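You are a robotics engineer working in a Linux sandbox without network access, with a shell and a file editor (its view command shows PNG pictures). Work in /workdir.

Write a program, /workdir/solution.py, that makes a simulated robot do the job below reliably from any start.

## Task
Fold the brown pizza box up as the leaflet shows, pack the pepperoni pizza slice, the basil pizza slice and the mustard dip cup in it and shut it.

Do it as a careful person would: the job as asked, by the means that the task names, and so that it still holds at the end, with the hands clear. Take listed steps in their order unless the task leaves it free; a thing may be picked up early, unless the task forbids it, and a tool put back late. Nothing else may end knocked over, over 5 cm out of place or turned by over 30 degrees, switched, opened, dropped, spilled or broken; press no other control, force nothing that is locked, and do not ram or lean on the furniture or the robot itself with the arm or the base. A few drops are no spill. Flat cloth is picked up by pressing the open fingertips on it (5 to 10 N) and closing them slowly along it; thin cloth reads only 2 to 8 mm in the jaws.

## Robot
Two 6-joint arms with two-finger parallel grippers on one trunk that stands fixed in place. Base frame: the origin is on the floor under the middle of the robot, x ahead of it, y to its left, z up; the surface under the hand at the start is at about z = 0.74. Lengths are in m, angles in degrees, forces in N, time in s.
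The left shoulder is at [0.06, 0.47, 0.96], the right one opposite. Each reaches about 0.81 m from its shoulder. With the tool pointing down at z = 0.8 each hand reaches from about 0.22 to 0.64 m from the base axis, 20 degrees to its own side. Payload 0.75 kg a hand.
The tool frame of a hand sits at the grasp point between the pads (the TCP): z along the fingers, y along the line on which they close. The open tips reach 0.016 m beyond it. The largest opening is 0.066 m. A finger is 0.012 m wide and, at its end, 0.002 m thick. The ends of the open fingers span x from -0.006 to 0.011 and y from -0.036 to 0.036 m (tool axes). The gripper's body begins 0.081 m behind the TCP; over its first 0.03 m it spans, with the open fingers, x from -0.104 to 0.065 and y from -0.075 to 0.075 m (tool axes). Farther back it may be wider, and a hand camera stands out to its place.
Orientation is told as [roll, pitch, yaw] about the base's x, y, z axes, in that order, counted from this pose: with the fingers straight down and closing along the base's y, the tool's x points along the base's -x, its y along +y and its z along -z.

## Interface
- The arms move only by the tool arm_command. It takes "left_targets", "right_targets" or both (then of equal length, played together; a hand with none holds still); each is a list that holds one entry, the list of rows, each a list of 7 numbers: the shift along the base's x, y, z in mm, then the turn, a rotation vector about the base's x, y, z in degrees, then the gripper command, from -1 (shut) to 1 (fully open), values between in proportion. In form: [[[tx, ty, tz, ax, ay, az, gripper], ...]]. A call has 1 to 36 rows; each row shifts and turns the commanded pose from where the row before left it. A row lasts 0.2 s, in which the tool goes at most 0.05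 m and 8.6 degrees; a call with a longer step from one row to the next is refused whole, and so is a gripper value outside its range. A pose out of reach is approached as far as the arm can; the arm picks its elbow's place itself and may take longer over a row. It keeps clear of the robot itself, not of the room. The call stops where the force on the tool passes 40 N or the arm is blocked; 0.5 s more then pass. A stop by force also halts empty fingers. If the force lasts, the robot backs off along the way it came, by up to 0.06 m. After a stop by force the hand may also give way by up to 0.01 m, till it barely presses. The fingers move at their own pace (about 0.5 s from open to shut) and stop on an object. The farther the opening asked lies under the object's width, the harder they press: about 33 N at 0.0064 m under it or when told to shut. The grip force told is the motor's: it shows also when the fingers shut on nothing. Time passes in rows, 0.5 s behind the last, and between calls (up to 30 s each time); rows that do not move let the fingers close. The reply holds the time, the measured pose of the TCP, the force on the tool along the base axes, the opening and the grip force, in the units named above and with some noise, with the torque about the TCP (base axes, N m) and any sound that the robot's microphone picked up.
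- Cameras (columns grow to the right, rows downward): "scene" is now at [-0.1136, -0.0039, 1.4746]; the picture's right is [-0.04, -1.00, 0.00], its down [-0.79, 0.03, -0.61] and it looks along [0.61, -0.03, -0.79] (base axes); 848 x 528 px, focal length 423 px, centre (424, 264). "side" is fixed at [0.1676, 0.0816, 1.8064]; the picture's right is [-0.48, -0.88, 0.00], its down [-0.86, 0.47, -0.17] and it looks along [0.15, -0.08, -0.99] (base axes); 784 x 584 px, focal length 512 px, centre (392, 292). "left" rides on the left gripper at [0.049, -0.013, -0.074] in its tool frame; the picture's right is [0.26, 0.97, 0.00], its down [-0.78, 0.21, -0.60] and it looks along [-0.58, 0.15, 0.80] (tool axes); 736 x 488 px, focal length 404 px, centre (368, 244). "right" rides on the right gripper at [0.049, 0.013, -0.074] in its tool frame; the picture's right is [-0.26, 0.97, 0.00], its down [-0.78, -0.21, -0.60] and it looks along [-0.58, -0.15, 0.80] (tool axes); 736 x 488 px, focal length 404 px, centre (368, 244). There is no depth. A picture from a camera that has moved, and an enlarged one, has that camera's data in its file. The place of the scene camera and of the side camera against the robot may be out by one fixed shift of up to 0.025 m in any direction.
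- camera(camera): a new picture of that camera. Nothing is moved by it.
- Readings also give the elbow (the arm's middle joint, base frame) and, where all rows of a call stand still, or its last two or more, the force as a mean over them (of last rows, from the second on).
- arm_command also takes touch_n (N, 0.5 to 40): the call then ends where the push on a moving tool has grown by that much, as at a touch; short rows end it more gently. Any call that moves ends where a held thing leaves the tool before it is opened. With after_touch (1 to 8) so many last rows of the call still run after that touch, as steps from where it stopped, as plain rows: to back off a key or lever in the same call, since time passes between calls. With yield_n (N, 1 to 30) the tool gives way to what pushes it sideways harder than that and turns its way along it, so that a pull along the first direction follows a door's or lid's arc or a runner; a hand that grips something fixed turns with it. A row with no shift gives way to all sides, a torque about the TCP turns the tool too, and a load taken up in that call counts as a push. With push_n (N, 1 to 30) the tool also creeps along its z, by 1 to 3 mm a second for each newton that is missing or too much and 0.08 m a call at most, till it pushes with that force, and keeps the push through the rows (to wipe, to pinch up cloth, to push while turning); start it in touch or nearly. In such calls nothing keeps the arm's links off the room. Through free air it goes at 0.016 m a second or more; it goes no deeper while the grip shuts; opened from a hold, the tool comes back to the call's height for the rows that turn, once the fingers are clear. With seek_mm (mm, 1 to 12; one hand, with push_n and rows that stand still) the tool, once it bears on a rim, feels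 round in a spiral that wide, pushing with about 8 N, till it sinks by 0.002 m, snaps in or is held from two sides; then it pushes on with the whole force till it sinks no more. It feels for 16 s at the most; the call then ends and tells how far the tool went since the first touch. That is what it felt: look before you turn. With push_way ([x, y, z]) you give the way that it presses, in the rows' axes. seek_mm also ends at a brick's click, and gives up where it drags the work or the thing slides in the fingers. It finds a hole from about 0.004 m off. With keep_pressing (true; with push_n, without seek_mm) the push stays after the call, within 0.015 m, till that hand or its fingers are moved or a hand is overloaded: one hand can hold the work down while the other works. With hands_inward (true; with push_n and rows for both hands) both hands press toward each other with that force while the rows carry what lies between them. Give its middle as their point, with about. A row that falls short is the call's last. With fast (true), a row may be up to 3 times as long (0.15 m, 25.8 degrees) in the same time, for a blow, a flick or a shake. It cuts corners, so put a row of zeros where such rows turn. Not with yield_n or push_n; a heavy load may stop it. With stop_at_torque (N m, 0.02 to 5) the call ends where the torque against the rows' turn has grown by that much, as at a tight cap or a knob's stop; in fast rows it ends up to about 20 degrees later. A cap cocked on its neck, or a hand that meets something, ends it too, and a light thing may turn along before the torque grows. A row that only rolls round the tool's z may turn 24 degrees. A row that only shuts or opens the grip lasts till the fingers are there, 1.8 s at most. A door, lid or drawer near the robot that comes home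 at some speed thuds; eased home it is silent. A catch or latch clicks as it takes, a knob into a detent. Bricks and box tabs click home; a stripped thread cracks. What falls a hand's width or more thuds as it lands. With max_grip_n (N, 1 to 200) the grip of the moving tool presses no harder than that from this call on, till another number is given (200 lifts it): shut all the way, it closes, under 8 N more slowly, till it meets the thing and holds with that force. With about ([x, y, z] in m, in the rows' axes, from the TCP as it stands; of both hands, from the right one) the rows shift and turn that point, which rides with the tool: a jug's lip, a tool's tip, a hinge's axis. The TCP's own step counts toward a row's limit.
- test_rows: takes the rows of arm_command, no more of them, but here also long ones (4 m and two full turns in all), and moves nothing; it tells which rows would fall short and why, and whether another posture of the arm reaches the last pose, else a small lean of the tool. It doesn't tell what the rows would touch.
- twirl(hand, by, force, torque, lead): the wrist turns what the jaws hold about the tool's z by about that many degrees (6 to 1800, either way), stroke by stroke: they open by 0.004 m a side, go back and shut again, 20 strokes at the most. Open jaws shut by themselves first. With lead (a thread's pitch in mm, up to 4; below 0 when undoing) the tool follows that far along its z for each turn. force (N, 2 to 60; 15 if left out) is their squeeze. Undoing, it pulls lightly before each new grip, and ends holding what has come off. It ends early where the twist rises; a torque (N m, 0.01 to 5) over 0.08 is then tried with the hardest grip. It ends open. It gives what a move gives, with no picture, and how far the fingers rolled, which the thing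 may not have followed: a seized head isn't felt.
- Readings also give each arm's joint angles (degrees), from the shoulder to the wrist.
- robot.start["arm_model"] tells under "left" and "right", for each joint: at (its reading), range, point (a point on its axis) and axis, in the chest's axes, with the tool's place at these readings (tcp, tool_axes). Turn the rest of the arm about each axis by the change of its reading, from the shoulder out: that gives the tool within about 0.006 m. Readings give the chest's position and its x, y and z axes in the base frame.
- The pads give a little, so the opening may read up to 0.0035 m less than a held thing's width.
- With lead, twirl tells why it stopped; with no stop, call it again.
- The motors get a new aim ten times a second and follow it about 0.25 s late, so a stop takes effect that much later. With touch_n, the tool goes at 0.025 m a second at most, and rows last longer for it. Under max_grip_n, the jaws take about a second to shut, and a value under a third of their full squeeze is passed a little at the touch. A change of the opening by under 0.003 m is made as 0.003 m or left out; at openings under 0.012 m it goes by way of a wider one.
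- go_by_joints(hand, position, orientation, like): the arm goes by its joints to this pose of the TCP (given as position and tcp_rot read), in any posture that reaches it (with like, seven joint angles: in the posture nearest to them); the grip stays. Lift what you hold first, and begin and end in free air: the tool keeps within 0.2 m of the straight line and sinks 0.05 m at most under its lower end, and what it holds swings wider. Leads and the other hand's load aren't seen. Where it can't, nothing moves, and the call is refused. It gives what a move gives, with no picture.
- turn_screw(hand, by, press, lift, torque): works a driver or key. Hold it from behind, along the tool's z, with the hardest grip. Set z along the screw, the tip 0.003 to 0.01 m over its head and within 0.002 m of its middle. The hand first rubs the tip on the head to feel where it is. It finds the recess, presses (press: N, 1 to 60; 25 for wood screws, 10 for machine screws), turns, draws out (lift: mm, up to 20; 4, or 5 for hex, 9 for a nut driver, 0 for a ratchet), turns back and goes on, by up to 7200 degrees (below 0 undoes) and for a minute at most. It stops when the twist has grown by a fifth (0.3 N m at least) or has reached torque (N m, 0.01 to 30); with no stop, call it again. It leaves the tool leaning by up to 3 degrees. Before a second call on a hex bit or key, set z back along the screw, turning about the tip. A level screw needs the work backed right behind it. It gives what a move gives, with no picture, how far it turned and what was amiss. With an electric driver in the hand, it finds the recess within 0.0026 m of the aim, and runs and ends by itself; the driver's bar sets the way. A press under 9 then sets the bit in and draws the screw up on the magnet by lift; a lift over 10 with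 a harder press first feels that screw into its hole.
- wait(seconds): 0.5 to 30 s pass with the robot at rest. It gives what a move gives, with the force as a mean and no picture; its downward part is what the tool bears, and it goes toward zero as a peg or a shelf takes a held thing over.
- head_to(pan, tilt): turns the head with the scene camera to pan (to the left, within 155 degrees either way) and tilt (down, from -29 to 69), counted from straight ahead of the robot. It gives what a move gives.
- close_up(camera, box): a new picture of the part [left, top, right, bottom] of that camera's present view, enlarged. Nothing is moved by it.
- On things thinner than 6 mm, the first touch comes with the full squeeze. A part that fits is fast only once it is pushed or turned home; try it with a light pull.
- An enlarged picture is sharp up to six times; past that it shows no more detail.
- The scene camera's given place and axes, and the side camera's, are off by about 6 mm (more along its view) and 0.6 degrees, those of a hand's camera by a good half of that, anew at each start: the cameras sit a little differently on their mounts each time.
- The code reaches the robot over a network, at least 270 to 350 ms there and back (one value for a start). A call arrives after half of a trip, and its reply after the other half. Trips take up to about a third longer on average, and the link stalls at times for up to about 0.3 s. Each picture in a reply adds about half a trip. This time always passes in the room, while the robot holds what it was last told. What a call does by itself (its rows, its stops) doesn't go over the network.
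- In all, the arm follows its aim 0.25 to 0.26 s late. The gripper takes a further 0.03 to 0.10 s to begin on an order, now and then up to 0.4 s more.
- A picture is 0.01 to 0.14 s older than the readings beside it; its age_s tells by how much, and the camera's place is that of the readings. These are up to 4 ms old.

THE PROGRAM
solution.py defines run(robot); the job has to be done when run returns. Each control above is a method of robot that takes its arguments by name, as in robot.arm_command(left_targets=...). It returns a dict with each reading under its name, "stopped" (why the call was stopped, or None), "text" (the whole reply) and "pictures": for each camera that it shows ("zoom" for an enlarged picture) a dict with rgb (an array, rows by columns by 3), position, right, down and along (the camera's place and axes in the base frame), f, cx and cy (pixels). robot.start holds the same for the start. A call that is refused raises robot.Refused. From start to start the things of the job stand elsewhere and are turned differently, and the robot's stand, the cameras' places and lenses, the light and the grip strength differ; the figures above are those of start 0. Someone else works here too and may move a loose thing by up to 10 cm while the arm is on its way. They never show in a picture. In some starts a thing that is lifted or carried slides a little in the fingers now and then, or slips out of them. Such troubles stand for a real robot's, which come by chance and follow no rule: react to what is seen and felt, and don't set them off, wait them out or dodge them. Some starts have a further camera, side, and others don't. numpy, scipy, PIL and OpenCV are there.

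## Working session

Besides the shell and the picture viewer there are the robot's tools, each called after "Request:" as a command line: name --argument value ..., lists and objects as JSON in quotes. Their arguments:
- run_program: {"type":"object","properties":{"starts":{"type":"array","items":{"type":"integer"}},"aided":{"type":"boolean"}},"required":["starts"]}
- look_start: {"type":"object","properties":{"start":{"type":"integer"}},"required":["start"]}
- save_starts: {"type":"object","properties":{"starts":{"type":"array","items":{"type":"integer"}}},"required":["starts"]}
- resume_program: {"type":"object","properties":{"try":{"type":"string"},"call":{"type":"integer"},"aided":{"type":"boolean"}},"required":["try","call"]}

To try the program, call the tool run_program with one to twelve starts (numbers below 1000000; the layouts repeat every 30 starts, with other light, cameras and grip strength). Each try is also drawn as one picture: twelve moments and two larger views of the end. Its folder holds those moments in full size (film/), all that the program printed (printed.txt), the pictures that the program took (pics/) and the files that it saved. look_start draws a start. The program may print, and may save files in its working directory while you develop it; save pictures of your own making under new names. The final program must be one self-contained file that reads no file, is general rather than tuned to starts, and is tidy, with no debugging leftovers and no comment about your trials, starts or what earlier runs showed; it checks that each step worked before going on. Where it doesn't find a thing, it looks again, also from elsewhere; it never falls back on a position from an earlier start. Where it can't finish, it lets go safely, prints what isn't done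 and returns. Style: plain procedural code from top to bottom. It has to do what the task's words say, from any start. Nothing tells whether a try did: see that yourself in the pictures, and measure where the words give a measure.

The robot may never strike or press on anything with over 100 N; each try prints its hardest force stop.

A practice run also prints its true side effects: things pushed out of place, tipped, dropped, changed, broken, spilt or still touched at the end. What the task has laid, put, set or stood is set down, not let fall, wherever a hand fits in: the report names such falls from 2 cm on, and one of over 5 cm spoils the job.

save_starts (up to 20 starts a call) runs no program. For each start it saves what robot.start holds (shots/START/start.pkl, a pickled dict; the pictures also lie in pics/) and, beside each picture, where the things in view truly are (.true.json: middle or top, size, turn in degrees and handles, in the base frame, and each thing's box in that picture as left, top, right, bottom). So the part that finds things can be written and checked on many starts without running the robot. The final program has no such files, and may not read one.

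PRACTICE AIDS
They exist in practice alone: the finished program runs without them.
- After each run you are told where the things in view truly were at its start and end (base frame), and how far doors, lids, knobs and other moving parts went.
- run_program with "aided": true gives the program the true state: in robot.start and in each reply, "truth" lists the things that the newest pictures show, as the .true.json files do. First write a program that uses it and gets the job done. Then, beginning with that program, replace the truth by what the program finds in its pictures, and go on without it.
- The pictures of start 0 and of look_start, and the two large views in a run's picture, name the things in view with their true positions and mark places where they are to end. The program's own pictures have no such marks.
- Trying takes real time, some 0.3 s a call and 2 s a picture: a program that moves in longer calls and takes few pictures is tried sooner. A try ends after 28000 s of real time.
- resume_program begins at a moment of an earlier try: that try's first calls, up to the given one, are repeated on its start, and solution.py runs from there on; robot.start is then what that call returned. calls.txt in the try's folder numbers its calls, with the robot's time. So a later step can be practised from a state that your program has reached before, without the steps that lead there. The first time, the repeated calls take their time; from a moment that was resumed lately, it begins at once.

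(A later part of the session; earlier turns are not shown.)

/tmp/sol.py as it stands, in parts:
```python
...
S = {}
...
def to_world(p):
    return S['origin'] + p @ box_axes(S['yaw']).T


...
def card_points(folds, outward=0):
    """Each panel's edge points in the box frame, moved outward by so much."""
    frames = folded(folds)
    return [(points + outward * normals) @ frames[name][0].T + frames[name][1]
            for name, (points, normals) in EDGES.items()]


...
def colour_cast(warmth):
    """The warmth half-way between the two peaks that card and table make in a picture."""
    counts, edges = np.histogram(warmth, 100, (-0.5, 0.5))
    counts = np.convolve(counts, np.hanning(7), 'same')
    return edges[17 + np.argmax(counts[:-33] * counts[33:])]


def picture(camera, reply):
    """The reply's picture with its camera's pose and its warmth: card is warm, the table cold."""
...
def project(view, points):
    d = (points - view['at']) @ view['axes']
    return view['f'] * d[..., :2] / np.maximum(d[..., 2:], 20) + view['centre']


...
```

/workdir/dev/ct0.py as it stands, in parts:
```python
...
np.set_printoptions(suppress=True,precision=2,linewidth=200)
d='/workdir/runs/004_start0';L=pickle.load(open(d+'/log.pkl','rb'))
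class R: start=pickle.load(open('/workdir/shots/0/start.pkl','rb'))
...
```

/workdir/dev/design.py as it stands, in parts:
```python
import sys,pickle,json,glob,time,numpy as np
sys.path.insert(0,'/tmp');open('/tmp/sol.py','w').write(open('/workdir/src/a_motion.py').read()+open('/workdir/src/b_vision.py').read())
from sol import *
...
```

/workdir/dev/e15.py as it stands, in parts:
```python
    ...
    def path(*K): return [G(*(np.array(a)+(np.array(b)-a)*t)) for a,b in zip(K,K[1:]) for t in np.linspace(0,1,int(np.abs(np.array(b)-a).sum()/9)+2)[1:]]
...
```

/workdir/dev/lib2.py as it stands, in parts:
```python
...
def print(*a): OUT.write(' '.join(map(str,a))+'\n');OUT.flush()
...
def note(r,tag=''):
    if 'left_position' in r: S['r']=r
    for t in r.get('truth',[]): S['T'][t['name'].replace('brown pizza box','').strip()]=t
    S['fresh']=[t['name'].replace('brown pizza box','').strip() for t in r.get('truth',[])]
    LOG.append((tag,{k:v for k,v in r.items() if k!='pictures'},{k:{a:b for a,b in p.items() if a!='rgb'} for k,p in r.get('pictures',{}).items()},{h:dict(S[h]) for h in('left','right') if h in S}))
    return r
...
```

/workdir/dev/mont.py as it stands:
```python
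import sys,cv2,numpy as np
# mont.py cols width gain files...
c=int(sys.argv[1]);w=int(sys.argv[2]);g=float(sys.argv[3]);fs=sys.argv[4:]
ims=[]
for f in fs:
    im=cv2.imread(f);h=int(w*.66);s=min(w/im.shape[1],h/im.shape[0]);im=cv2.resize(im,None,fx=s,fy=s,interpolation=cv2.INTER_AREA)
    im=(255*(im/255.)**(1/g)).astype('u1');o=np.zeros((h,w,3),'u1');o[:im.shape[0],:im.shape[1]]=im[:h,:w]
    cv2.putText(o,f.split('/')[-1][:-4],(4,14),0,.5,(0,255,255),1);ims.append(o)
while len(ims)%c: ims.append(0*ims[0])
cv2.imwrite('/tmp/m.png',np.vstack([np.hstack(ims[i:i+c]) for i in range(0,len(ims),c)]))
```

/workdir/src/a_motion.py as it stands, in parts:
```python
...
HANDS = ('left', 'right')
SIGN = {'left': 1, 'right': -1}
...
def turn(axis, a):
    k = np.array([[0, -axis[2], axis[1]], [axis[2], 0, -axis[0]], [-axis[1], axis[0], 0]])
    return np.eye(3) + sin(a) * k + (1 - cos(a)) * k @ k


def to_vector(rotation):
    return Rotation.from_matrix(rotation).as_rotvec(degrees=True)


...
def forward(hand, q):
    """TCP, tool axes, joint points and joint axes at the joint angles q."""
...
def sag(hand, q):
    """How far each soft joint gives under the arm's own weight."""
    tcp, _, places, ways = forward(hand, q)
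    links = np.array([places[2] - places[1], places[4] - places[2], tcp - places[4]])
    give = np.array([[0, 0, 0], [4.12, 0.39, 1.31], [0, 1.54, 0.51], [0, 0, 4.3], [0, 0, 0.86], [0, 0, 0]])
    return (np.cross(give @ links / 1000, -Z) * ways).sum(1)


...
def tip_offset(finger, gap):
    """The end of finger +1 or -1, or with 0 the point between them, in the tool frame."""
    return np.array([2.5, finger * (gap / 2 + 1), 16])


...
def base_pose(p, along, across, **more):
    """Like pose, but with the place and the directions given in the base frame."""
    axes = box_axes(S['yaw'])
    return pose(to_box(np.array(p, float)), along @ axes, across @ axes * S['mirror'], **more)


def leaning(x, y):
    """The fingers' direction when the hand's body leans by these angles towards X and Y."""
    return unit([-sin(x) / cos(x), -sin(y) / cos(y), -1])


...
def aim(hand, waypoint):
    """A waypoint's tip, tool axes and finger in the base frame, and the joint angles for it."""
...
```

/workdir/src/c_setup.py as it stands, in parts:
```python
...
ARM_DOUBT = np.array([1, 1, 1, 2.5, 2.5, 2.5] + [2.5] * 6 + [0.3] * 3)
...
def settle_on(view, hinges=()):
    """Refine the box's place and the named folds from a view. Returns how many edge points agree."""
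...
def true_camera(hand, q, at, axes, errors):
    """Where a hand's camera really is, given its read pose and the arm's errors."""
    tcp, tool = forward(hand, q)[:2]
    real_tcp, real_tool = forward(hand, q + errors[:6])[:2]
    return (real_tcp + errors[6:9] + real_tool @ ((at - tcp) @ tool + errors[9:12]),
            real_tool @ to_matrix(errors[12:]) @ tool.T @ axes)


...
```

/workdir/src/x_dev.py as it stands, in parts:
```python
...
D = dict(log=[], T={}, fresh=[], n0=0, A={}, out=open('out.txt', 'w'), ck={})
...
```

Request:
run_program --starts '[0,3,8,10]' --aided true

```text
start 0: the program ran to its end; ended at 82 s after 57 calls; force stops 0; side effects: none; picture: runs/053_start0/film.png
truly, at the start (base frame, m): brown pizza box middle [0.387, 0.065, 0.741], turned 176.0 degrees; pepperoni pizza slice middle [0.351, 0.388, 0.75], turned -86.0 degrees; brown pizza box inside top [0.386, 0.063, 0.743], turned 176.0 degrees; basil pizza slice middle [0.444, 0.413, 0.75], turned 85.0 degrees; mustard dip cup middle [0.506, -0.392, 0.754], turned 157.0 degrees; brown pizza box right back ear middle [0.259, -0.049, 0.741], turned to 0.0 degrees (shut 90.0, open 0.0); brown pizza box back wall middle [0.377, -0.058, 0.741], turned to -0.0 degrees (shut 90.0, open 0.0); brown pizza box right lid wing middle [0.26, -0.171, 0.741], turned to 0.0 degrees (shut 90.0, open 0.0); brown pizza box right side middle [0.269, 0.074, 0.741], turned to 0.0 degrees (shut 90.0, open 0.0); brown pizza box lid middle [0.368, -0.176, 0.741], turned to 0.0 degrees (shut 90.0, open 0.0); brown pizza box left back ear middle [0.495, -0.067, 0.741], turned to 0.0 degrees (shut 90.0, open 0.0); brown pizza box inner wall middle [0.4, 0.242, 0.741], turned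 to 0.0 degrees (shut 90.0, open 0.0); brown pizza box wall top middle [0.398, 0.215, 0.741], turned to -0.0 degrees (shut 90.0, open 0.0); brown pizza box front wall middle [0.396, 0.188, 0.741], turned to -0.0 degrees (shut 90.0, open 0.0); brown pizza box left lid wing middle [0.476, -0.188, 0.741], turned to 0.0 degrees (shut 90.0, open 0.0); brown pizza box lid flap middle [0.359, -0.289, 0.741], turned to 0.0 degrees (shut 90.0, open 0.0)
truly, at the end (base frame, m): brown pizza box middle [0.387, 0.065, 0.741], turned 176.0 degrees; pepperoni pizza slice middle [0.351, 0.388, 0.75], turned -86.0 degrees; brown pizza box inside top [0.386, 0.063, 0.743], turned 176.0 degrees; basil pizza slice middle [0.444, 0.413, 0.75], turned 85.0 degrees; mustard dip cup middle [0.506, -0.392, 0.754], turned 157.0 degrees; brown pizza box lid flap middle [0.359, -0.289, 0.741], turned to 0.0 degrees (shut 90.0, open 0.0); brown pizza box inner wall middle [0.4, 0.242, 0.741], turned to 0.0 degrees (shut 90.0, open 0.0); brown pizza box wall top middle [0.398, 0.215, 0.741], turned to -0.0 degrees (shut 90.0, open 0.0); brown pizza box right front ear middle [0.279, 0.198, 0.741], turned to -0.0 degrees (shut 90.0, open 0.0); brown pizza box front wall middle [0.396, 0.188, 0.741], turned to -0.0 degrees (shut 90.0, open 0.0); brown pizza box lid middle [0.368, -0.176, 0.741], turned to 0.0 degrees (shut 90.0, open 0.0); brown pizza box right lid wing middle [0.26, -0.171, 0.741], turned to 0.0 degrees (shut 90.0, open 0.0); brown pizza box left lid wing middle [0.476, -0.188, 0.741], turned to 0.0 degrees (shut 90.0, open 0.0)
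truly, parts that move: brown pizza box right back ear turns from 90 (shut) to 0 (open) degrees: 0 at the start, 0 to 0 on the way, 0 at the end; brown pizza box back wall turns from 90 (shut) to 0 (open) degrees: -0 at the start, -0 to -0 on the way, -0 at the end; brown pizza box right lid wing turns from 90 (shut) to 0 (open) degrees: 0 at the start, 0 to 0 on the way, 0 at the end; brown pizza box right side turns from 90 (shut) to 0 (open) degrees: 0 at the start, 0 to 0 on the way, 0 at the end; brown pizza box lid turns from 90 (shut) to 0 (open) degrees: 0 at the start, 0 to 0 on the way, 0 at the end; brown pizza box left back ear turns from 90 (shut) to 0 (open) degrees: 0 at the start, 0 to 0 on the way, 0 at the end; brown pizza box inner wall turns from 90 (shut) to 0 (open) degrees: 0 at the start, 0 to 0 on the way, 0 at the end; brown pizza box wall top turns from 90 (shut) to 0 (open) degrees: -0 at the start, -0 to -0 on the way, -0 at the end

start 3: the program ran to its end; ended at 80 s after 57 calls; force stops 0; side effects: none; picture: runs/053_start3/film.png
truly, at the start (base frame, m): brown pizza box middle [0.444, -0.094, 0.741], turned 28.0 degrees; pepperoni pizza slice middle [0.454, 0.358, 0.75], turned 146.0 degrees; brown pizza box inside top [0.443, -0.093, 0.743], turned 28.0 degrees; basil pizza slice middle [0.664, 0.381, 0.75], turned 179.0 degrees; mustard dip cup middle [0.5, -0.41, 0.754], turned -117.0 degrees; brown pizza box right lid wing middle [0.426, 0.173, 0.741], turned to 0.0 degrees (shut 90.0, open 0.0); brown pizza box lid middle [0.331, 0.119, 0.741], turned to -0.0 degrees (shut 90.0, open 0.0); brown pizza box lid flap middle [0.278, 0.22, 0.741], turned to 0.0 degrees (shut 90.0, open 0.0); brown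 pizza box left back ear middle [0.282, -0.041, 0.741], turned to 0.0 degrees (shut 90.0, open 0.0); brown pizza box left side middle [0.339, -0.149, 0.741], turned to 0.0 degrees (shut 90.0, open 0.0); brown pizza box back wall middle [0.386, 0.015, 0.741], turned to -0.0 degrees (shut 90.0, open 0.0); brown pizza box right back ear middle [0.491, 0.069, 0.741], turned to 0.0 degrees (shut 90.0, open 0.0); brown pizza box left lid wing middle [0.234, 0.072, 0.741], turned to 0.0 degrees (shut 90.0, open 0.0); brown pizza box left front ear middle [0.398, -0.26, 0.741], turned to -0.0 degrees (shut 90.0, open 0.0); brown pizza box front wall middle [0.502, -0.203, 0.741], turned to -0.0 degrees (shut 90.0, open 0.0); brown pizza box wall top middle [0.514, -0.227, 0.741], turned to -0.0 degrees (shut 90.0, open 0.0)
truly, at the end (base frame, m): brown pizza box middle [0.444, -0.094, 0.741], turned 28.0 degrees; pepperoni pizza slice middle [0.454, 0.358, 0.75], turned 146.0 degrees; brown pizza box inside top [0.443, -0.093, 0.743], turned 28.0 degrees; basil pizza slice middle [0.664, 0.381, 0.75], turned 179.0 degrees; mustard dip cup middle [0.5, -0.41, 0.754], turned -117.0 degrees; brown pizza box left front ear middle [0.398, -0.26, 0.741], turned to -0.0 degrees (shut 90.0, open 0.0); brown pizza box lid flap middle [0.278, 0.22, 0.741], turned to 0.0 degrees (shut 90.0, open 0.0); brown pizza box inner wall middle [0.527, -0.251, 0.741], turned to 0.0 degrees (shut 90.0, open 0.0); brown pizza box wall top middle [0.514, -0.227, 0.741], turned to -0.0 degrees (shut 90.0, open 0.0); brown pizza box front wall middle [0.502, -0.203, 0.741], turned to -0.0 degrees (shut 90.0, open 0.0); brown pizza box right lid wing middle [0.426, 0.173, 0.741], turned to 0.0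 degrees (shut 90.0, open 0.0); brown pizza box left side middle [0.339, -0.149, 0.741], turned to 0.0 degrees (shut 90.0, open 0.0)
truly, parts that move: brown pizza box right lid wing turns from 90 (shut) to 0 (open) degrees: 0 at the start, 0 to 0 on the way, 0 at the end; brown pizza box lid turns from 90 (shut) to 0 (open) degrees: -0 at the start, -0 to -0 on the way, -0 at the end; brown pizza box lid flap turns from 90 (shut) to 0 (open) degrees: 0 at the start, 0 to 0 on the way, 0 at the end; brown pizza box left back ear turns from 90 (shut) to 0 (open) degrees: 0 at the start, 0 to 0 on the way, 0 at the end; brown pizza box left side turns from 90 (shut) to 0 (open) degrees: 0 at the start, 0 to 0 on the way, 0 at the end; brown pizza box back wall turns from 90 (shut) to 0 (open) degrees: -0 at the start, -0 to -0 on the way, -0 at the end; brown pizza box right back ear turns from 90 (shut) to 0 (open) degrees: 0 at the start, 0 to 0 on the way, 0 at the end; brown pizza box left lid wing turns from 90 (shut) to 0 (open) degrees: 0 at the start, 0 to 0 on the way, 0 at the end

start 8: the program ran to its end; ended at 11 s after 10 calls; force stops 0; side effects: none; picture: runs/053_start8/film.png
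truly, at the start (base frame, m): brown pizza box middle [0.383, 0.021, 0.741], turned 171.0 degrees; pepperoni pizza slice middle [0.36, 0.416, 0.75], turned 42.0 degrees; brown pizza box inside top [0.382, 0.019, 0.743], turned 171.0 degrees; basil pizza slice middle [0.578, 0.314, 0.75], turned 153.0 degrees; mustard dip cup middle [0.405, -0.421, 0.754], turned 79.0 degrees; brown pizza box back wall middle [0.363, -0.101, 0.741], turned to -0.0 degrees (shut 90.0, open 0.0); brown pizza box left back ear middle [0.48, -0.119, 0.741], turned to 0.0 degrees (shut 90.0, open 0.0); brown pizza box lid middle [0.345, -0.218, 0.741], turned to 0.0 degrees (shut 90.0, open 0.0); brown pizza box left lid wing middle [0.452, -0.238, 0.741], turned to 0.0 degrees (shut 90.0, open 0.0); brown pizza box right back ear middle [0.247, -0.082, 0.741], turned to 0.0 degrees (shut 90.0, open 0.0); brown pizza box right lid wing middle [0.238, -0.204, 0.741], turned to 0.0 degrees (shut 90.0, open 0.0); brown pizza box left side middle [0.499, 0.002, 0.741], turned to 0.0 degrees (shut 90.0, open 0.0); brown pizza box inner wall middle [0.41, 0.196, 0.741], turned to 0.0 degrees (shut 90.0, open 0.0); brown pizza box wall top middle [0.406, 0.169, 0.741], turned to -0.0 degrees (shut 90.0, open 0.0); brown pizza box lid flap middle [0.328, -0.33, 0.741], turned to 0.0 degrees (shut 90.0, open 0.0); brown pizza box front wall middle [0.402, 0.142, 0.741], turned to -0.0 degrees (shut 90.0, open 0.0)
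truly, at the end (base frame, m): brown pizza box middle [0.383, 0.021, 0.741], turned 171.0 degrees; pepperoni pizza slice middle [0.36, 0.416, 0.75], turned 42.0 degrees; brown pizza box inside top [0.382, 0.019, 0.743], turned 171.0 degrees; basil pizza slice middle [0.578, 0.314, 0.75], turned 153.0 degrees; mustard dip cup middle [0.405, -0.421, 0.754], turned 79.0 degrees; brown pizza box lid flap middle [0.328, -0.33, 0.741], turned to 0.0 degrees (shut 90.0, open 0.0); brown pizza box lid middle [0.345, -0.218, 0.741], turned to 0.0 degrees (shut 90.0, open 0.0); brown pizza box left lid wing middle [0.452, -0.238, 0.741], turned to 0.0 degrees (shut 90.0, open 0.0); brown pizza box inner wall middle [0.41, 0.196, 0.741], turned to 0.0 degrees (shut 90.0, open 0.0); brown pizza box right lid wing middle [0.238, -0.204, 0.741], turned to 0.0 degrees (shut 90.0, open 0.0); brown pizza box wall top middle [0.406, 0.169, 0.741], turned to -0.0 degrees (shut 90.0, open 0.0); brown pizza box right front ear middle [0.285, 0.162, 0.741], turned to -0.0 degrees (shut 90.0, open 0.0); brown pizza box front wall middle [0.402, 0.142, 0.741], turned to -0.0 degrees (shut 90.0, open 0.0)
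truly, parts that move: brown pizza box back wall turns from 90 (shut) to 0 (open) degrees: -0 at the start, -0 to -0 on the way, -0 at the end; brown pizza box left back ear turns from 90 (shut) to 0 (open) degrees: 0 at the start, 0 to 0 on the way, 0 at the end; brown pizza box lid turns from 90 (shut) to 0 (open) degrees: 0 at the start, 0 to 0 on the way, 0 at the end; brown pizza box left lid wing turns from 90 (shut) to 0 (open) degrees: 0 at the start, 0 to 0 on the way, 0 at the end; brown pizza box right back ear turns from 90 (shut) to 0 (open) degrees: 0 at the start, 0 to 0 on the way, 0 at the end; brown pizza box right lid wing turns from 90 (shut) to 0 (open) degrees: 0 at the start, 0 to 0 on the way, 0 at the end; brown pizza box left side turns from 90 (shut) to 0 (open) degrees: 0 at the start, 0 to 0 on the way, 0 at the end; brown pizza box inner wall turns from 90 (shut) to 0 (open) degrees: 0 at the start, 0 to 0 on the way, 0 at the end

start 10: the program ran to its end; ended at 11 s after 10 calls; force stops 0; side effects: none; picture: runs/053_start10/film.png
truly, at the start (base frame, m): brown pizza box middle [0.399, 0.018, 0.741], turned 165.0 degrees; pepperoni pizza slice middle [0.467, 0.389, 0.75], turned -121.0 degrees; brown pizza box inside top [0.399, 0.016, 0.743], turned 165.0 degrees; basil pizza slice middle [0.63, 0.337, 0.75], turned -136.0 degrees; mustard dip cup middle [0.509, -0.44, 0.754], turned 101.0 degrees; brown pizza box right front ear middle [0.319, 0.17, 0.741], turned to -0.0 degrees (shut 90.0, open 0.0); brown pizza box wall top middle [0.439, 0.163, 0.741], turned to -0.0 degrees (shut 90.0, open 0.0); brown pizza box front wall middle [0.432, 0.137, 0.741], turned to -0.0 degrees (shut 90.0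, open 0.0); brown pizza box inner wall middle [0.447, 0.189, 0.741], turned to 0.0 degrees (shut 90.0, open 0.0); brown pizza box right side middle [0.285, 0.049, 0.741], turned to 0.0 degrees (shut 90.0, open 0.0); brown pizza box left front ear middle [0.546, 0.107, 0.741], turned to -0.0 degrees (shut 90.0, open 0.0); brown pizza box right back ear middle [0.253, -0.069, 0.741], turned to 0.0 degrees (shut 90.0, open 0.0); brown pizza box right lid wing middle [0.23, -0.189, 0.741], turned to 0.0 degrees (shut 90.0, open 0.0); brown pizza box back wall middle [0.366, -0.101, 0.741], turned to -0.0 degrees (shut 90.0, open 0.0); brown pizza box left side middle [0.513, -0.014, 0.741], turned to 0.0 degrees (shut 90.0, open 0.0); brown pizza box lid middle [0.335, -0.215, 0.741], turned to 0.0 degrees (shut 90.0, open 0.0)
truly, at the end (base frame, m): brown pizza box middle [0.399, 0.018, 0.741], turned 165.0 degrees; pepperoni pizza slice middle [0.467, 0.389, 0.75], turned -121.0 degrees; brown pizza box inside top [0.399, 0.016, 0.743], turned 165.0 degrees; basil pizza slice middle [0.63, 0.337, 0.75], turned -136.0 degrees; mustard dip cup middle [0.509, -0.44, 0.754], turned 101.0 degrees; brown pizza box lid flap middle [0.305, -0.324, 0.741], turned to 0.0 degrees (shut 90.0, open 0.0); brown pizza box left lid wing middle [0.439, -0.247, 0.741], turned to 0.0 degrees (shut 90.0, open 0.0); brown pizza box lid middle [0.335, -0.215, 0.741], turned to 0.0 degrees (shut 90.0, open 0.0); brown pizza box right lid wing middle [0.23, -0.189, 0.741], turned to 0.0 degrees (shut 90.0, open 0.0); brown pizza box inner wall middle [0.447, 0.189, 0.741], turned to 0.0 degrees (shut 90.0, open 0.0); brown pizza box right front ear middle [0.319, 0.17, 0.741], turned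 to -0.0 degrees (shut 90.0, open 0.0); brown pizza box wall top middle [0.439, 0.163, 0.741], turned to -0.0 degrees (shut 90.0, open 0.0)
truly, parts that move: brown pizza box right front ear turns from 90 (shut) to 0 (open) degrees: -0 at the start, -0 to -0 on the way, -0 at the end; brown pizza box wall top turns from 90 (shut) to 0 (open) degrees: -0 at the start, -0 to -0 on the way, -0 at the end; brown pizza box front wall turns from 90 (shut) to 0 (open) degrees: -0 at the start, -0 to -0 on the way, -0 at the end; brown pizza box inner wall turns from 90 (shut) to 0 (open) degrees: 0 at the start, 0 to 0 on the way, 0 at the end; brown pizza box right side turns from 90 (shut) to 0 (open) degrees: 0 at the start, 0 to 0 on the way, 0 at the end; brown pizza box left front ear turns from 90 (shut) to 0 (open) degrees: -0 at the start, -0 to -0 on the way, -0 at the end; brown pizza box right back ear turns from 90 (shut) to 0 (open) degrees: 0 at the start, 0 to 0 on the way, 0 at the end; brown pizza box right lid wing turns from 90 (shut) to 0 (open) degrees: 0 at the start, 0 to 0 on the way, 0 at the end
```

```bash
cd /workdir; cat > o <<'E'
#!/bin/bash
n=${1:-$(ls -d /workdir/runs/*/ | tail -1 | xargs basename | cut -c1-3)}
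for d in /workdir/runs/${n}_${2:+start$2}*/; do echo "== $(basename $d)"; cat $d/out.txt; done
E
./o
```

```text
== 053_start0
blank [380.3  54.5 740. ] -4.334394980007298 1 [0.387, 0.065, 0.741] 176.0
0 [1.  2.7] [380.6  55.7 740. ] -4.56 0.2
1 [1.4 0.8 1.4 0.9] [387.1  62.4 740. ] -4.39 0.3
3 [1.7 1.5 2.5 2.1 1.3 0.8 1.2 2.3] [385.6  64.2 740. ] -4.43 0.5
15 [2.5 1.9 4.  2.7 2.8 2.1 2.8 3.  1.3 2.4 1.  2.1 1.  1.9 2.5 2.1 2.2 1.5 3.2 1.  1.6 1.7 2.1 1.8 1.7 1.4 1.8 1.7 1.5 1.7 2.  1.6] [386.8  64.  740. ] -4.37 2.1
[108, 107, 202, 189, 96, 108, 129, 135, 85, 117, 127, 126, 128, 142, 106, 107, 70, 97, 113, 141, 111, 137, 149, 173, 77, 116, 93, 108, 127, 153, 97, 116]
[-0.7 -0.2 -0.1  2.8  0.3  2.   0.4  1.7 -1.2 -4.3 -4.9  0.9 -0.2 -0.2  0. ] [ 0.2 -0.4  0.4 -0.1 -0.9 -1.3 -0.4 -1.7 -2.2 -3.4 -0.5  2.4  0.1  0.  -0. ]
END #57 81.5
== 053_start10
Traceback (most recent call last):
  File "solution.py", line 604, in guarded
    try: f(Proxy(robot))
         ~^^^^^^^^^^^^^^
  File "solution.py", line 608, in main
    connect(robot); park(*HANDS); find_blank(); b=D['T']['box']; say('blank',S['origin'],S['yaw'],S['mirror'],b['centre'],b['yaw'])
                                  ~~~~~~~~~~^^
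  File "solution.py", line 538, in find_blank
    raise LookupError('the flat box was not found')
LookupError: the flat box was not found

END #10 9.8
== 053_start3
blank [ 455.7 -112.2  740. ] 28.466833743277125 -1 [0.444, -0.094, 0.741] 28.0
0 [3.7 0.4] [ 454.3 -110.   740. ] 28.15 0.2
1 [0.5 0.5 0.8 0.2] [444.4 -97.9 740. ] 27.72 0.3
3 [1.4 1.3 2.  1.  1.4 1.4 1.4 1.4] [442.7 -94.6 740. ] 27.74 0.5
15 [2.1 1.7 1.9 3.3 1.9 2.5 2.  1.6 2.  1.7 0.6 2.  0.8 3.3 2.4 2.7 1.9 3.  1.2 0.6 2.3 2.5 1.9 2.1 3.1 2.1 2.1 2.  1.7 2.  1.7 1.1] [443.6 -94.2 740. ] 27.74 1.1
[62, 52, 135, 152, 112, 74, 83, 69, 84, 77, 125, 115, 124, 93, 101, 103, 88, 103, 114, 88, 73, 94, 106, 122, 62, 60, 65, 57, 115, 117, 125, 61]
[ 0.5 -0.  -0.1 -1.7  0.2 -1.5 -0.2 -2.3 -1.9  1.6 -2.4 -0.8  0.3  0.4  0. ] [ 0.1  0.2 -0.1 -1.3  0.2  4.2  0.2  2.3 -0.4 -0.7 -1.2  3.7  0.1  0.1  0.1]
END #57 79.4
== 053_start8
Traceback (most recent call last):
  File "solution.py", line 604, in guarded
    try: f(Proxy(robot))
         ~^^^^^^^^^^^^^^
  File "solution.py", line 608, in main
    connect(robot); park(*HANDS); find_blank(); b=D['T']['box']; say('blank',S['origin'],S['yaw'],S['mirror'],b['centre'],b['yaw'])
                                  ~~~~~~~~~~^^
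  File "solution.py", line 538, in find_blank
    raise LookupError('the flat box was not found')
LookupError: the flat box was not found

END #10 9.8
```

```bash
cd /workdir; ls runs/053_start8/pics/*.png; python3 dev/mont.py 3 620 1 $(ls runs/053_start8/pics/*{scene,zoom}.png | sed -n '2p;5p') $(ls runs/053_start10/pics/*zoom.png | head -1) $(ls runs/053_start3/pics/*zoom.png | sed -n 2,4p)
```

```text
runs/053_start8/pics/000_left.png
runs/053_start8/pics/000_right.png
runs/053_start8/pics/000_scene.png
runs/053_start8/pics/000_side.png
runs/053_start8/pics/003_scene.png
runs/053_start8/pics/004_zoom.png
runs/053_start8/pics/006_scene.png
runs/053_start8/pics/007_zoom.png
runs/053_start8/pics/009_scene.png
runs/053_start8/pics/010_zoom.png
```

View /tmp/m.png

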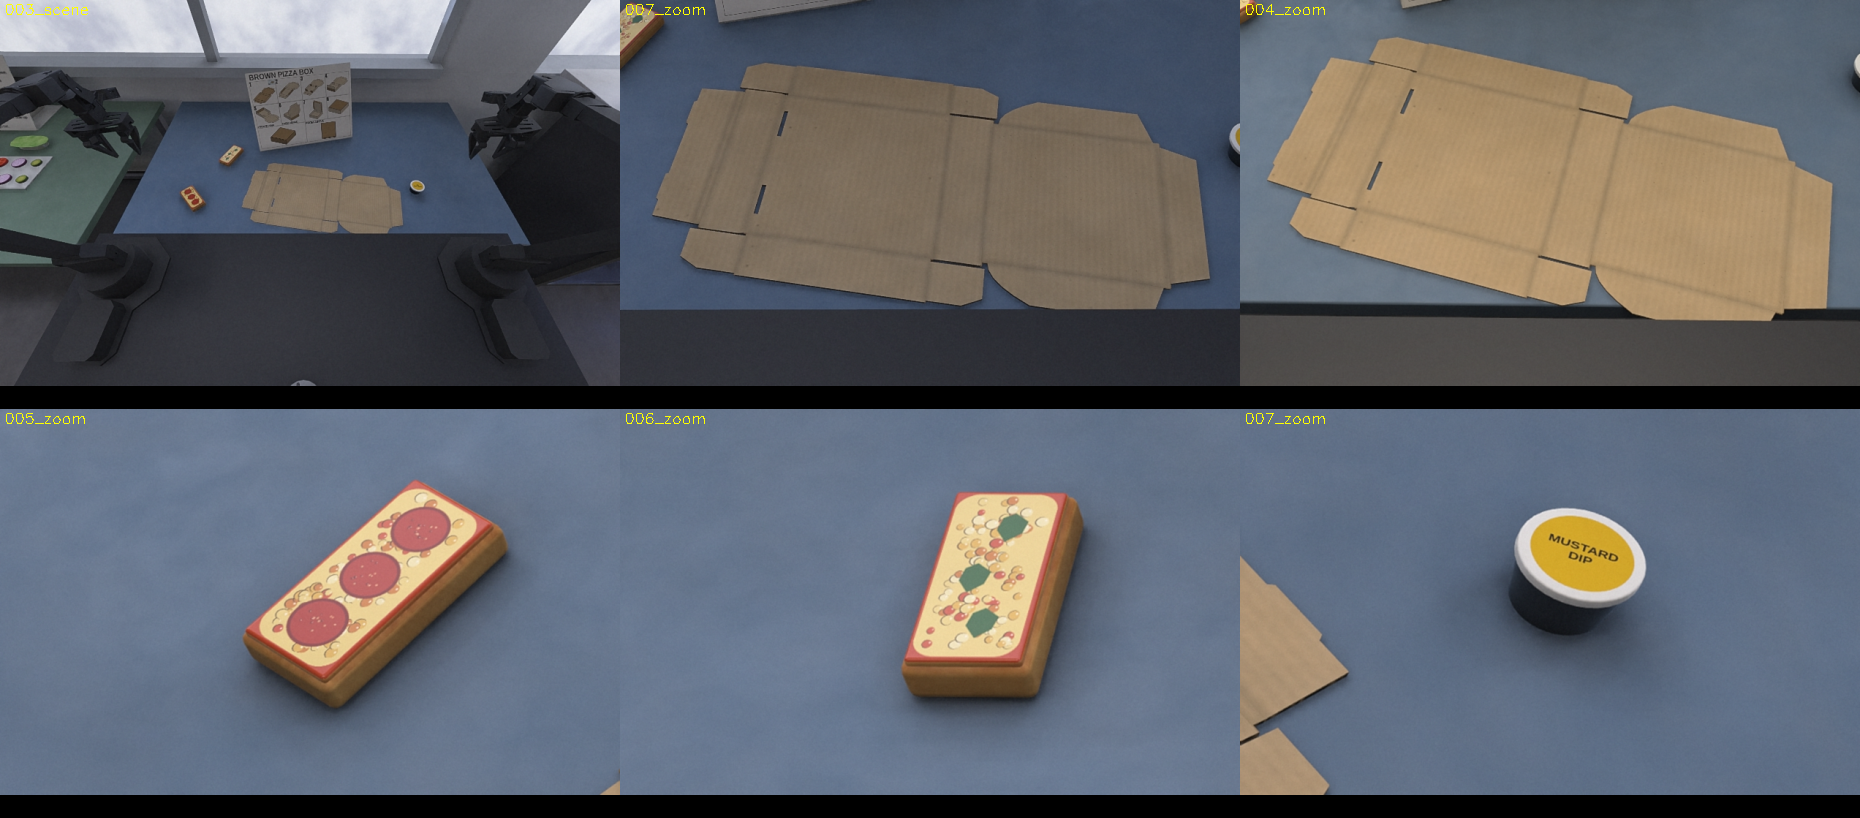

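```bash
cd /workdir; cat > dev/ld.py <<'E'
# offline access to a run: load(run,start) -> log; state(i) restores S as it was at call i and returns the view
import sys,pickle,glob,os,copy,numpy as np
open('/tmp/sol.py','w').write(''.join(open(f).read() for f in sorted(glob.glob('/workdir/src/[a-w]_*.py'))));sys.path.insert(0,'/tmp')
import sol
from sol import *
np.set_printoptions(suppress=True,precision=2,linewidth=200)
G={}
def load(run,start):
    d=glob.glob(f'/workdir/runs/{int(run):03d}_start{start}')[0];D=pickle.load(open(d+'/log.pkl','rb'));L=D['log']
    fs=[f for f in sorted(glob.glob(d+'/pics/*.png'),key=lambda f:int(os.path.basename(f).split('_')[0])) if '/000_' not in f];idx=[i for i,l in enumerate(L) if l['pics'] and i]
    G.update(d=d,D=D,L=L,F=dict(zip(idx,fs[-len(idx):])));return D
def reply(i):
    l=G['L'][i];c=next(iter(l['pics']));return dict(l['r'],pictures={c:dict(l['pics'][c],rgb=cv2.imread(G['F'][i])[...,::-1])})
def state(i):
    l=G['L'][i];S.clear();S.update(copy.deepcopy(l['S']));S['reply']=[m['r'] for m in G['L'][:i+1] if 'left_position' in m['r']][-1]
    if 'scene' in S: S['scene']['warmth']=np.zeros(S['scene']['warmth'])
    v=picture(l['k']['camera'],reply(i))
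    if l['k']['camera']=='scene' and 'scene' in S: v.update(at=S['scene']['at'],axes=S['scene']['axes'])
    return v
def truth(i):
    T={}
    for l in G['L'][:i+1]:
        for t in l['r'].get('truth',[]): T[''.join(w[0] for w in t['name'].replace('brown pizza box','').split()) or 'box']=t
    return T
def overlay(v,fn=None):
    o=np.ascontiguousarray(v['rgb'][...,::-1]).astype('u1')
    for p in card_points(S['folds']): cv2.polylines(o,[np.round(project(v,to_world(p[1]))*8).astype('i4')],True,(0,255,0),1,16,3)
    if fn: cv2.imwrite(fn,o)
    return o
E
cat > /tmp/t.py <<'E'
import sys;sys.path.insert(0,'/workdir/dev')
from ld import *
for n in(0,3,8,10):
    load(53,n);v=state(4);print(n,S['casts'],colour_cast(v['warmth']+S['casts']['scene']),S['origin'],S['yaw'],S['mirror'],settle_on(v),S['origin'],v['rgb'].shape,v['f'])
    overlay(v,f'/tmp/o{n}.png')
E
python3 /tmp/t.py
```

```text
0 {'scene': np.float32(-0.01)} -0.01 [380.  56. 740.] -3 1 136 [380.29  54.52 740.  ] (528, 848, 3) 1137.6
3 {'scene': np.float32(0.02)} 0.02 [ 456. -108.  740.] 30 -1 163 [ 455.72 -112.25  740.  ] (528, 848, 3) 1113.7
8 {'scene': np.float32(-0.04)} -0.03 [388.  36. 740.] -9 1 92 [389.29  38.4  740.  ] (528, 848, 3) 1119.8
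10 {'scene': np.float32(0.05)} 0.06 [364.  16. 740.] -18 1 85 [363.65  19.83 740.  ] (528, 848, 3) 1119.5
```

```bash
cd /workdir; cat > dev/ct1.py <<'E'
import sys;sys.path.insert(0,'/workdir/dev')
from ld import *
WP=(((250,50,0),(-8,8),-90),((480,90,0),(7,10),-90),((370,200,0),(0,8),0),((370,120,30),(0,30),0),((370,0,0),(0,29),-90),((450,400,0),(0,0),45))
for run,n in eval(sys.argv[1]):
    D=load(run,n);state(max(G['F']));si=D['sightings'];o=S['origin'].copy();yaw=S['yaw'];S['mirror']=1;Q={}
    for h,s in SIGN.items(): Q[h]=[aim(h,base_pose([p[0],s*p[1],740+p[2]],leaning(l[0],s*l[1]),turn(Z,s*a)@Y))[3] for p,l,a in WP]
    def extra(h,q,e,mode):
        if mode=='flex': return sag(h,q)*np.r_[0,e[:4],0]
        if mode=='gain': return (q-[35,15,100,0,65,-40])*e*.02
        return 0*q
    def solve(mode,sel):
        def res(x):
            P=[]
            for s in sel:
                k=s['hand']=='right';e=x[15*k:15*k+15].copy();e[:6]+=extra(s['hand'],s['q'],x[33+6*k:39+6*k],mode);at,ax=true_camera(s['hand'],s['q'],s['at'],s['axes'],e)
                P.append(s['weight']@np.r_[s['assumed']@((np.r_[x[30:32],740]-at)@ax-s['origin']),s['assumed']@to_vector(ax.T@turn(Z,x[32])@s['turn'].T)])
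            return np.r_[np.ravel(P),x[:30]/np.tile(ARM_DOUBT,2),x[33:]/.5]
        f=least_squares(res,np.r_[np.zeros(30),o[:2],yaw,np.zeros(12)],ftol=1e-4);x=f.x;T=[]
        for k,h in enumerate(HANDS):
            for q in Q[h]:
                p,A=forward(h,q+x[15*k:15*k+6]+extra(h,q,x[33+6*k:39+6*k],mode))[:2];T.append((p+x[15*k+6:15*k+9]+A@tip_offset(0,0)-[*x[30:32],740])@turn(Z,x[32]-yaw))
        return x,2*f.cost,np.array(T),np.sqrt(np.diag(np.linalg.inv(f.jac.T@f.jac)))
    x0,c0,T0,_=solve('',si);print(n,'chi',round(c0),x0[:15],x0[15:30])
    for mode in('flex','gain'):
        x,c,T,sd=solve(mode,si);print(' ',mode,round(c),x[33:],sd[33:39],'dtip',np.sqrt(((T-T0)**2).mean(0)),abs(T-T0).max(0),x[[9,10,11,24,25,26]])
    for sub in([0,2,4,6,7,9,10,12],[1,3,5,8,11,13,14,15]):
        x,c,T,sd=solve('',[s for i,s in enumerate(si) if i//2 in sub]);print('  sub',round(c),np.sqrt(((T-T0)**2).mean(0)),abs(T-T0).max(0))
E
python3 dev/ct1.py "[(53,0),(53,3)]"
```

```text
0 chi 159 [-0.75 -0.17 -0.12  2.76  0.31  2.03  0.37  1.63 -1.26 -4.33 -4.92  0.92 -0.21 -0.16  0.05] [ 0.23 -0.45  0.38 -0.1  -0.89 -1.27 -0.37 -1.63 -2.19 -3.42 -0.49  2.44  0.05  0.01 -0.01]
  flex 143 [ 0.02 -0.08 -0.19 -0.48  0.   -0.    0.02  0.27  0.02 -0.59  0.    0.  ] [0.06 0.19 0.07 0.31 0.5  0.5 ] dtip [0.16 0.15 0.56] [0.27 0.21 0.77] [-4.3  -4.92  0.23 -3.35 -0.43  2.11]
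  gain 137 [-0.1  -0.02 -0.04  0.1   0.05  0.   -0.05 -0.08 -0.11  0.    0.07 -0.02] [0.08 0.07 0.05 0.04 0.06 0.02] dtip [0.29 0.25 0.5 ] [0.56 0.57 0.76] [-4.23 -4.98  0.13 -3.33 -0.41  1.77]
  sub 72 [0.09 0.1  0.14] [0.2  0.2  0.21]
  sub 80 [0.14 0.16 0.31] [0.21 0.25 0.36]
3 chi 155 [ 0.55 -0.01 -0.06 -1.72  0.22 -1.45 -0.16 -2.28 -1.91  1.61 -2.41 -0.83  0.28  0.44  0.05] [ 0.13  0.16 -0.1  -1.26  0.2   4.16  0.16  2.28 -0.51 -0.65 -1.23  3.75  0.11  0.07  0.07]
  flex 137 [-0.05  0.03  0.09  0.2  -0.   -0.    0.16 -0.24 -0.13  0.39  0.    0.  ] [0.05 0.2  0.08 0.3  0.5  0.5 ] dtip [0.21 0.24 0.69] [0.48 0.61 1.02] [ 1.62 -2.42 -0.36 -0.73 -1.37  3.16]
  gain 131 [ 0.01 -0.11 -0.09 -0.03 -0.04 -0.01 -0.04  0.1  -0.04  0.07 -0.09  0.02] [0.08 0.07 0.05 0.04 0.05 0.02] dtip [0.22 0.23 0.69] [0.44 0.58 1.18] [ 1.57 -2.42 -0.57 -0.66 -1.31  3.22]
  sub 82 [0.07 0.17 0.05] [0.19 0.35 0.07]
  sub 68 [0.14 0.18 0.38] [0.23 0.42 0.45]
```

```bash
cd /workdir; cat > /tmp/t.py <<'E'
import pickle,glob,numpy as np
from scipy.spatial.transform import Rotation as Rot
I=lambda v:'('+' '.join('%.0f'%x for x in v)+')'
for run,lim in(('040',999),('043',999),('044',999),('046',17),('049',999),('052',999)):
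    L=pickle.load(open(glob.glob(f'runs/{run}_*')[0]+'/log.pkl','rb'));last={};print(run)
    for i,(t,r,p,st) in enumerate(L[:lim]):
        if 'left_position' not in r: continue
        for h in('left','right'):
            R=Rot.from_euler('xyz',r[h+'_tcp_rot'],degrees=True).as_matrix()*[-1,1,-1];P=np.array(r[h+'_position'])*1000
            if h not in last or abs(R-last[h]).max()>.6: last[h]=R;print('  ',i,h[0],I(P-[0,0,740]),'x',I(R[:,0]*10),'z',I(R[:,2]*10),'f',st.get(h,{}).get('f'),'q6',round(r[h+'_joint angles'][6]))
E
python3 /tmp/t.py; cat runs/040_start0/out.txt | cut -c1-130 | head -70
```

```text
040
   0 l (382 252 301) x (-10 0 0) z (-0 0 -10) f None q6 34
   0 r (282 -57 205) x (-10 -0 0) z (-0 -0 -10) f None q6 61
   2 l (401 274 159) x (-1 -9 3) z (-0 -3 -10) f 0 q6 92
   2 r (334 -89 162) x (1 9 3) z (0 3 -9) f 0 q6 136
   66 l (454 222 46) x (2 10 0) z (0 0 -10) f 0 q6 -65
   68 l (400 181 49) x (-10 1 -0) z (0 0 -10) f 0 q6 40
   70 l (429 141 48) x (-4 -9 -0) z (0 0 -10) f 0 q6 111
   72 l (400 181 48) x (-10 1 -0) z (0 0 -10) f 0 q6 39
   77 l (253 220 48) x (-0 -10 -0) z (0 0 -10) f 0 q6 146
   79 l (313 171 49) x (-10 1 -0) z (0 0 -10) f 0 q6 46
   81 l (283 130 48) x (-2 10 0) z (0 0 -10) f 0 q6 -16
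   83 l (314 169 51) x (-10 1 -0) z (0 0 -10) f 0 q6 46
   91 l (367 21 28) x (-1 -9 5) z (-0 -5 -9) f 0 q6 106
   95 r (475 -158 50) x (0 -10 0) z (-0 -0 -10) f 0 q6 -54
   97 r (420 -113 49) x (-10 1 0) z (-0 -0 -10) f 0 q6 49
   99 r (450 -76 47) x (-2 10 -0) z (-0 -0 -10) f 0 q6 121
   101 r (419 -111 48) x (-10 1 0) z (-0 -0 -10) f 0 q6 49
   104 r (255 -153 51) x (1 10 -0) z (0 -0 -10) f 0 q6 158
   106 r (317 -109 50) x (-10 0 0) z (-0 -0 -10) f 0 q6 57
   108 r (290 -68 49) x (-4 -9 0) z (0 -0 -10) f 0 q6 -6
   110 r (318 -106 50) x (-10 0 -0) z (0 -0 -10) f 0 q6 58
043
   0 l (372 149 142) x (-1 -9 5) z (-0 -5 -9) f None q6 98
   0 r (312 -235 142) x (-10 0 0) z (-0 -0 -10) f None q6 46
   4 r (367 -57 34) x (1 9 5) z (0 5 -9) f 0 q6 106
   8 l (374 162 31) x (-10 2 0) z (-1 -1 -10) f 1 q6 22
044
   0 l (379 78 84) x (-10 1 -0) z (0 0 -10) f None q6 46
   0 r (368 -52 107) x (1 9 5) z (-0 5 -9) f None q6 117
   3 l (375 78 83) x (1 10 0) z (0 0 -10) f 0 q6 -43
   13 r (359 -360 39) x (-10 -1 1) z (-1 1 -10) f -1 q6 -1
046
   0 l (370 16 105) x (1 9 -5) z (-0 -5 -9) f None q6 -64
   0 r (366 -273 284) x (-10 0 1) z (-1 3 -9) f None q6 21
049
   0 l (380 62 18) x (1 9 -5) z (-0 -5 -9) f None q6 -84
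   0 r (369 -284 265) x (-10 0 0) z (-0 4 -9) f None q6 12
   9 r (447 -178 196) x (4 -9 0) z (2 1 -10) f 0 q6 -71
   27 r (262 -220 173) x (-10 0 0) z (-0 6 -8) f 0 q6 -3
   30 r (302 -193 193) x (4 9 0) z (-3 2 -9) f 0 q6 149
   48 r (379 -250 209) x (-10 1 -0) z (1 7 -7) f 0 q6 -16
   51 r (373 -254 132) x (-9 -4 -2) z (4 -9 -3) f 0 q6 64
   55 r (379 -299 334) x (-10 -0 0) z (-0 6 -8) f 0 q6 4
052
   0 l (379 62 18) x (1 9 -5) z (-0 -5 -9) f None q6 -84
   0 r (378 -314 340) x (-10 1 -0) z (1 7 -7) f None q6 -3
   6 l (376 133 37) x (-10 1 -0) z (-0 -6 -8) f -1 q6 -36
   32 l (384 98 81) x (-10 1 -0) z (0 0 -10) f -1 q6 47
held #5 r [ 24.8 -11.7   4.4] lag(3 3 -1) F(0 1 20) w66  box(0 0 1) 1 t0
in #9 l [-143.1    3.6    0.2] lag(-0 -1 -0) F(-16 5 8) w66  box(0 0 1) 1 t0
prised #11 l [-141.5    3.6   15.2] lag(-4 -0 -7) F(-13 0 -6) w66 rs=19 box(0 -1 1) 1 t0
free #13 l [-151.1    4.5   19.8] lag(1 -0 -2) F(2 -3 -2) w66 rs=4 box(0 0 1) 1 t0
in #16 l [-141.3   61.6    0.2] lag(2 2 0) F(-10 4 6) w66  box(0 0 1) -0 t0
45 #17 l [-131.5   61.4   24.4] lag(-5 3 -3) F(-13 4 -2) w66 rs=35 box(2 0 1) -0 t0
75 #18 l [-101.2   58.2   41. ] lag(5 -1 3) F(-8 2 2) w66 rs=79 box(2 -1 1) -0 t0
    1.0 139
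    1.3 147
    1.6 152
152 #24 l [-60.   58.1  26.3] lag(3 -2 7) F(0 -3 5) w66 rbe=-25 rfe=-25 rs=144 box(2 0 1) -0 t0
rest #26 l [-112.7   60.1   36.2] lag(1 1 1) F(2 -3 -2) w66 rbe=-18 rfe=-18 rs=84 box(2 0 1) -0 t0
at [350.  84. 740.]
slid #30 r [ 13.9 -11.    4.5] lag(-2 3 -0) F(3 7 12) w66  box(0 0 1) -0 t0
=== near 32
held #35 r [-21.6 -18.5   4. ] lag(0 -3 -1) F(-4 -7 25) w66  box(-0 1 1) -0 t0
in #39 l [143.9   4.7   1.5] lag(1 -0 0) F(15 -2 1) w66  box(0 0 1) -0 t0
prised #41 l [137.4   8.9  19.9] lag(-1 4 -3) F(15 -2 -2) w66 ls=22 box(-2 2 1) 1 t0
free #43 l [156.7  -1.4  24.7] lag(2 -1 1) F(-6 3 1) w66 ls=6 box(0 0 1) -0 t0
in #46 l [141.9  58.9   1.5] lag(-1 -1 0) F(12 -2 2) w66  box(0 0 1) -0 t0
45 #47 l [129.4  62.4  27. ] lag(2 4 -0) F(13 -3 -2) w66 ls=39 box(-2 2 1) 1 t0
75 #48 l [108.6  61.9  41.7] lag(3 3 4) F(9 -1 2) w66 ls=71 box(-2 2 1) 1 t0
    1.0 137
    1.3 142
    1.6 146
    1.9 149
    2.2 152
152 #56 l [63.1 59.  20.6] lag(0 -1 1) F(4 0 4) w66 lbe=-44 lfe=-44 ls=149 box(-2 2 1) 1 t0
rest #58 l [111.9  58.   34.9] lag(-2 -0 -1) F(-3 2 2) w66 lbe=-26 lfe=-26 ls=88 box(-2 2 1) 1 t0
=== sides 61
held #64 r [ -1.5 -23.7   3.9] lag(-2 1 -1) F(-2 -4 18) w66  box(-0 1 1) -0 t0
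pinched #67 l [ 96.5 140.   32.1] lag(-1 1 -1) F(0 0 -2) w23 lfe=-12 box(0 0 1) -0 t0
mid #69 l [50.3 94.3 33.6] lag(-0 -0 -1) F(-3 3 1) w2 lfe=92 box(0 0 1) -0 t0
top #71 l [81.1 52.9 32.7] lag(-1 -0 -1) F(-4 3 -1) w2 lfe=162 box(0 0 1) -0 t0
rest #74 l [51.6 94.2 83.7] lag(0 0 0) F(-0 -1 -2) w30 lfe=86 box(0 0 1) -0 t0
at [362.  77. 740.]
slid #76 r [  0.8 -25.9   4.3] lag(-9 7 -1) F(-1 2 14) w66  box(0 0 1) -0 t0
pinched #78 l [-98.5 137.6  33.7] lag(-1 -2 0) F(-2 2 0) w30  box(0 0 1) -0 t0
mid #80 l [-52.9  95.1  33.5] lag(-2 1 -1) F(-4 5 -0) w2 rfe=92 rs=89 box(0 0 1) -0 t0
top #82 l [-80.5  57.3  32.8] lag(1 4 -1) F(2 -1 -1) w2 rfe=161 box(0 0 1) -0 t0
rest #85 l [-50.8  92.2  85.6] lag(0 0 0) F(0 -0 -2) w30 rfe=86 rs=84 box(0 0 1) -0 t0
at [370. -14. 740.]
slid #87 r [  2.5 -37.1   4.5] lag(-5 2 -0) F(1 4 9) w66  box(0 0 1) 0 t0
=== front ears 90
held #93 l [ 0.8 23.9  5.3] lag(1 -1 0) F(-1 4 16) w64  box(0 0 1) 0 t0
pinched #96 r [  98.6 -140.3   31.2] lag(1 -1 -2) F(6 4 -2) w27 lbe=-16 box(0 0 1) 0 t0
mid #98 r [ 51.  -95.8  32.7] lag(0 -1 -2) F(-3 -3 0) w2 lbe=92 box(0 -1 1) 0 t0
top #100 r [ 81.1 -54.9  31.5] lag(-1 -1 -2) F(-5 -6 0) w2 lbe=162 box(0 -1 1) 0 t0
rest #103 r [ 50.3 -94.6  81.6] lag(0 0 0) F(-0 -0 -3) w30 lbe=86 box(0 -1 1) 0 t0
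pinched #105 r [ -98.2 -138.9   33.4] lag(-1 0 -0) F(-1 -2 1) w18 rbe=-11 box(0 -1 1) 0 t0
mid #107 r [-52.6 -95.7  34. ] lag(-2 -1 -0) F(-4 -6 3) w2 rbe=93 rs=90 box(0 -1 1) 0 t0
top #109 r [-78.8 -58.9  33. ] lag(3 -5 -1) F(1 -3 2) w2 rbe=161 rs=92 box(0 -1 1) 0 t0
rest #112 r [-51.7 -93.3  84.3] lag(0 0 0) F(-0 1 -2) w30 rbe=87 rs=84 box(0 -1 1) 0 t0
end #115  box(0 0 2) 0 t0
=== ears 116
```

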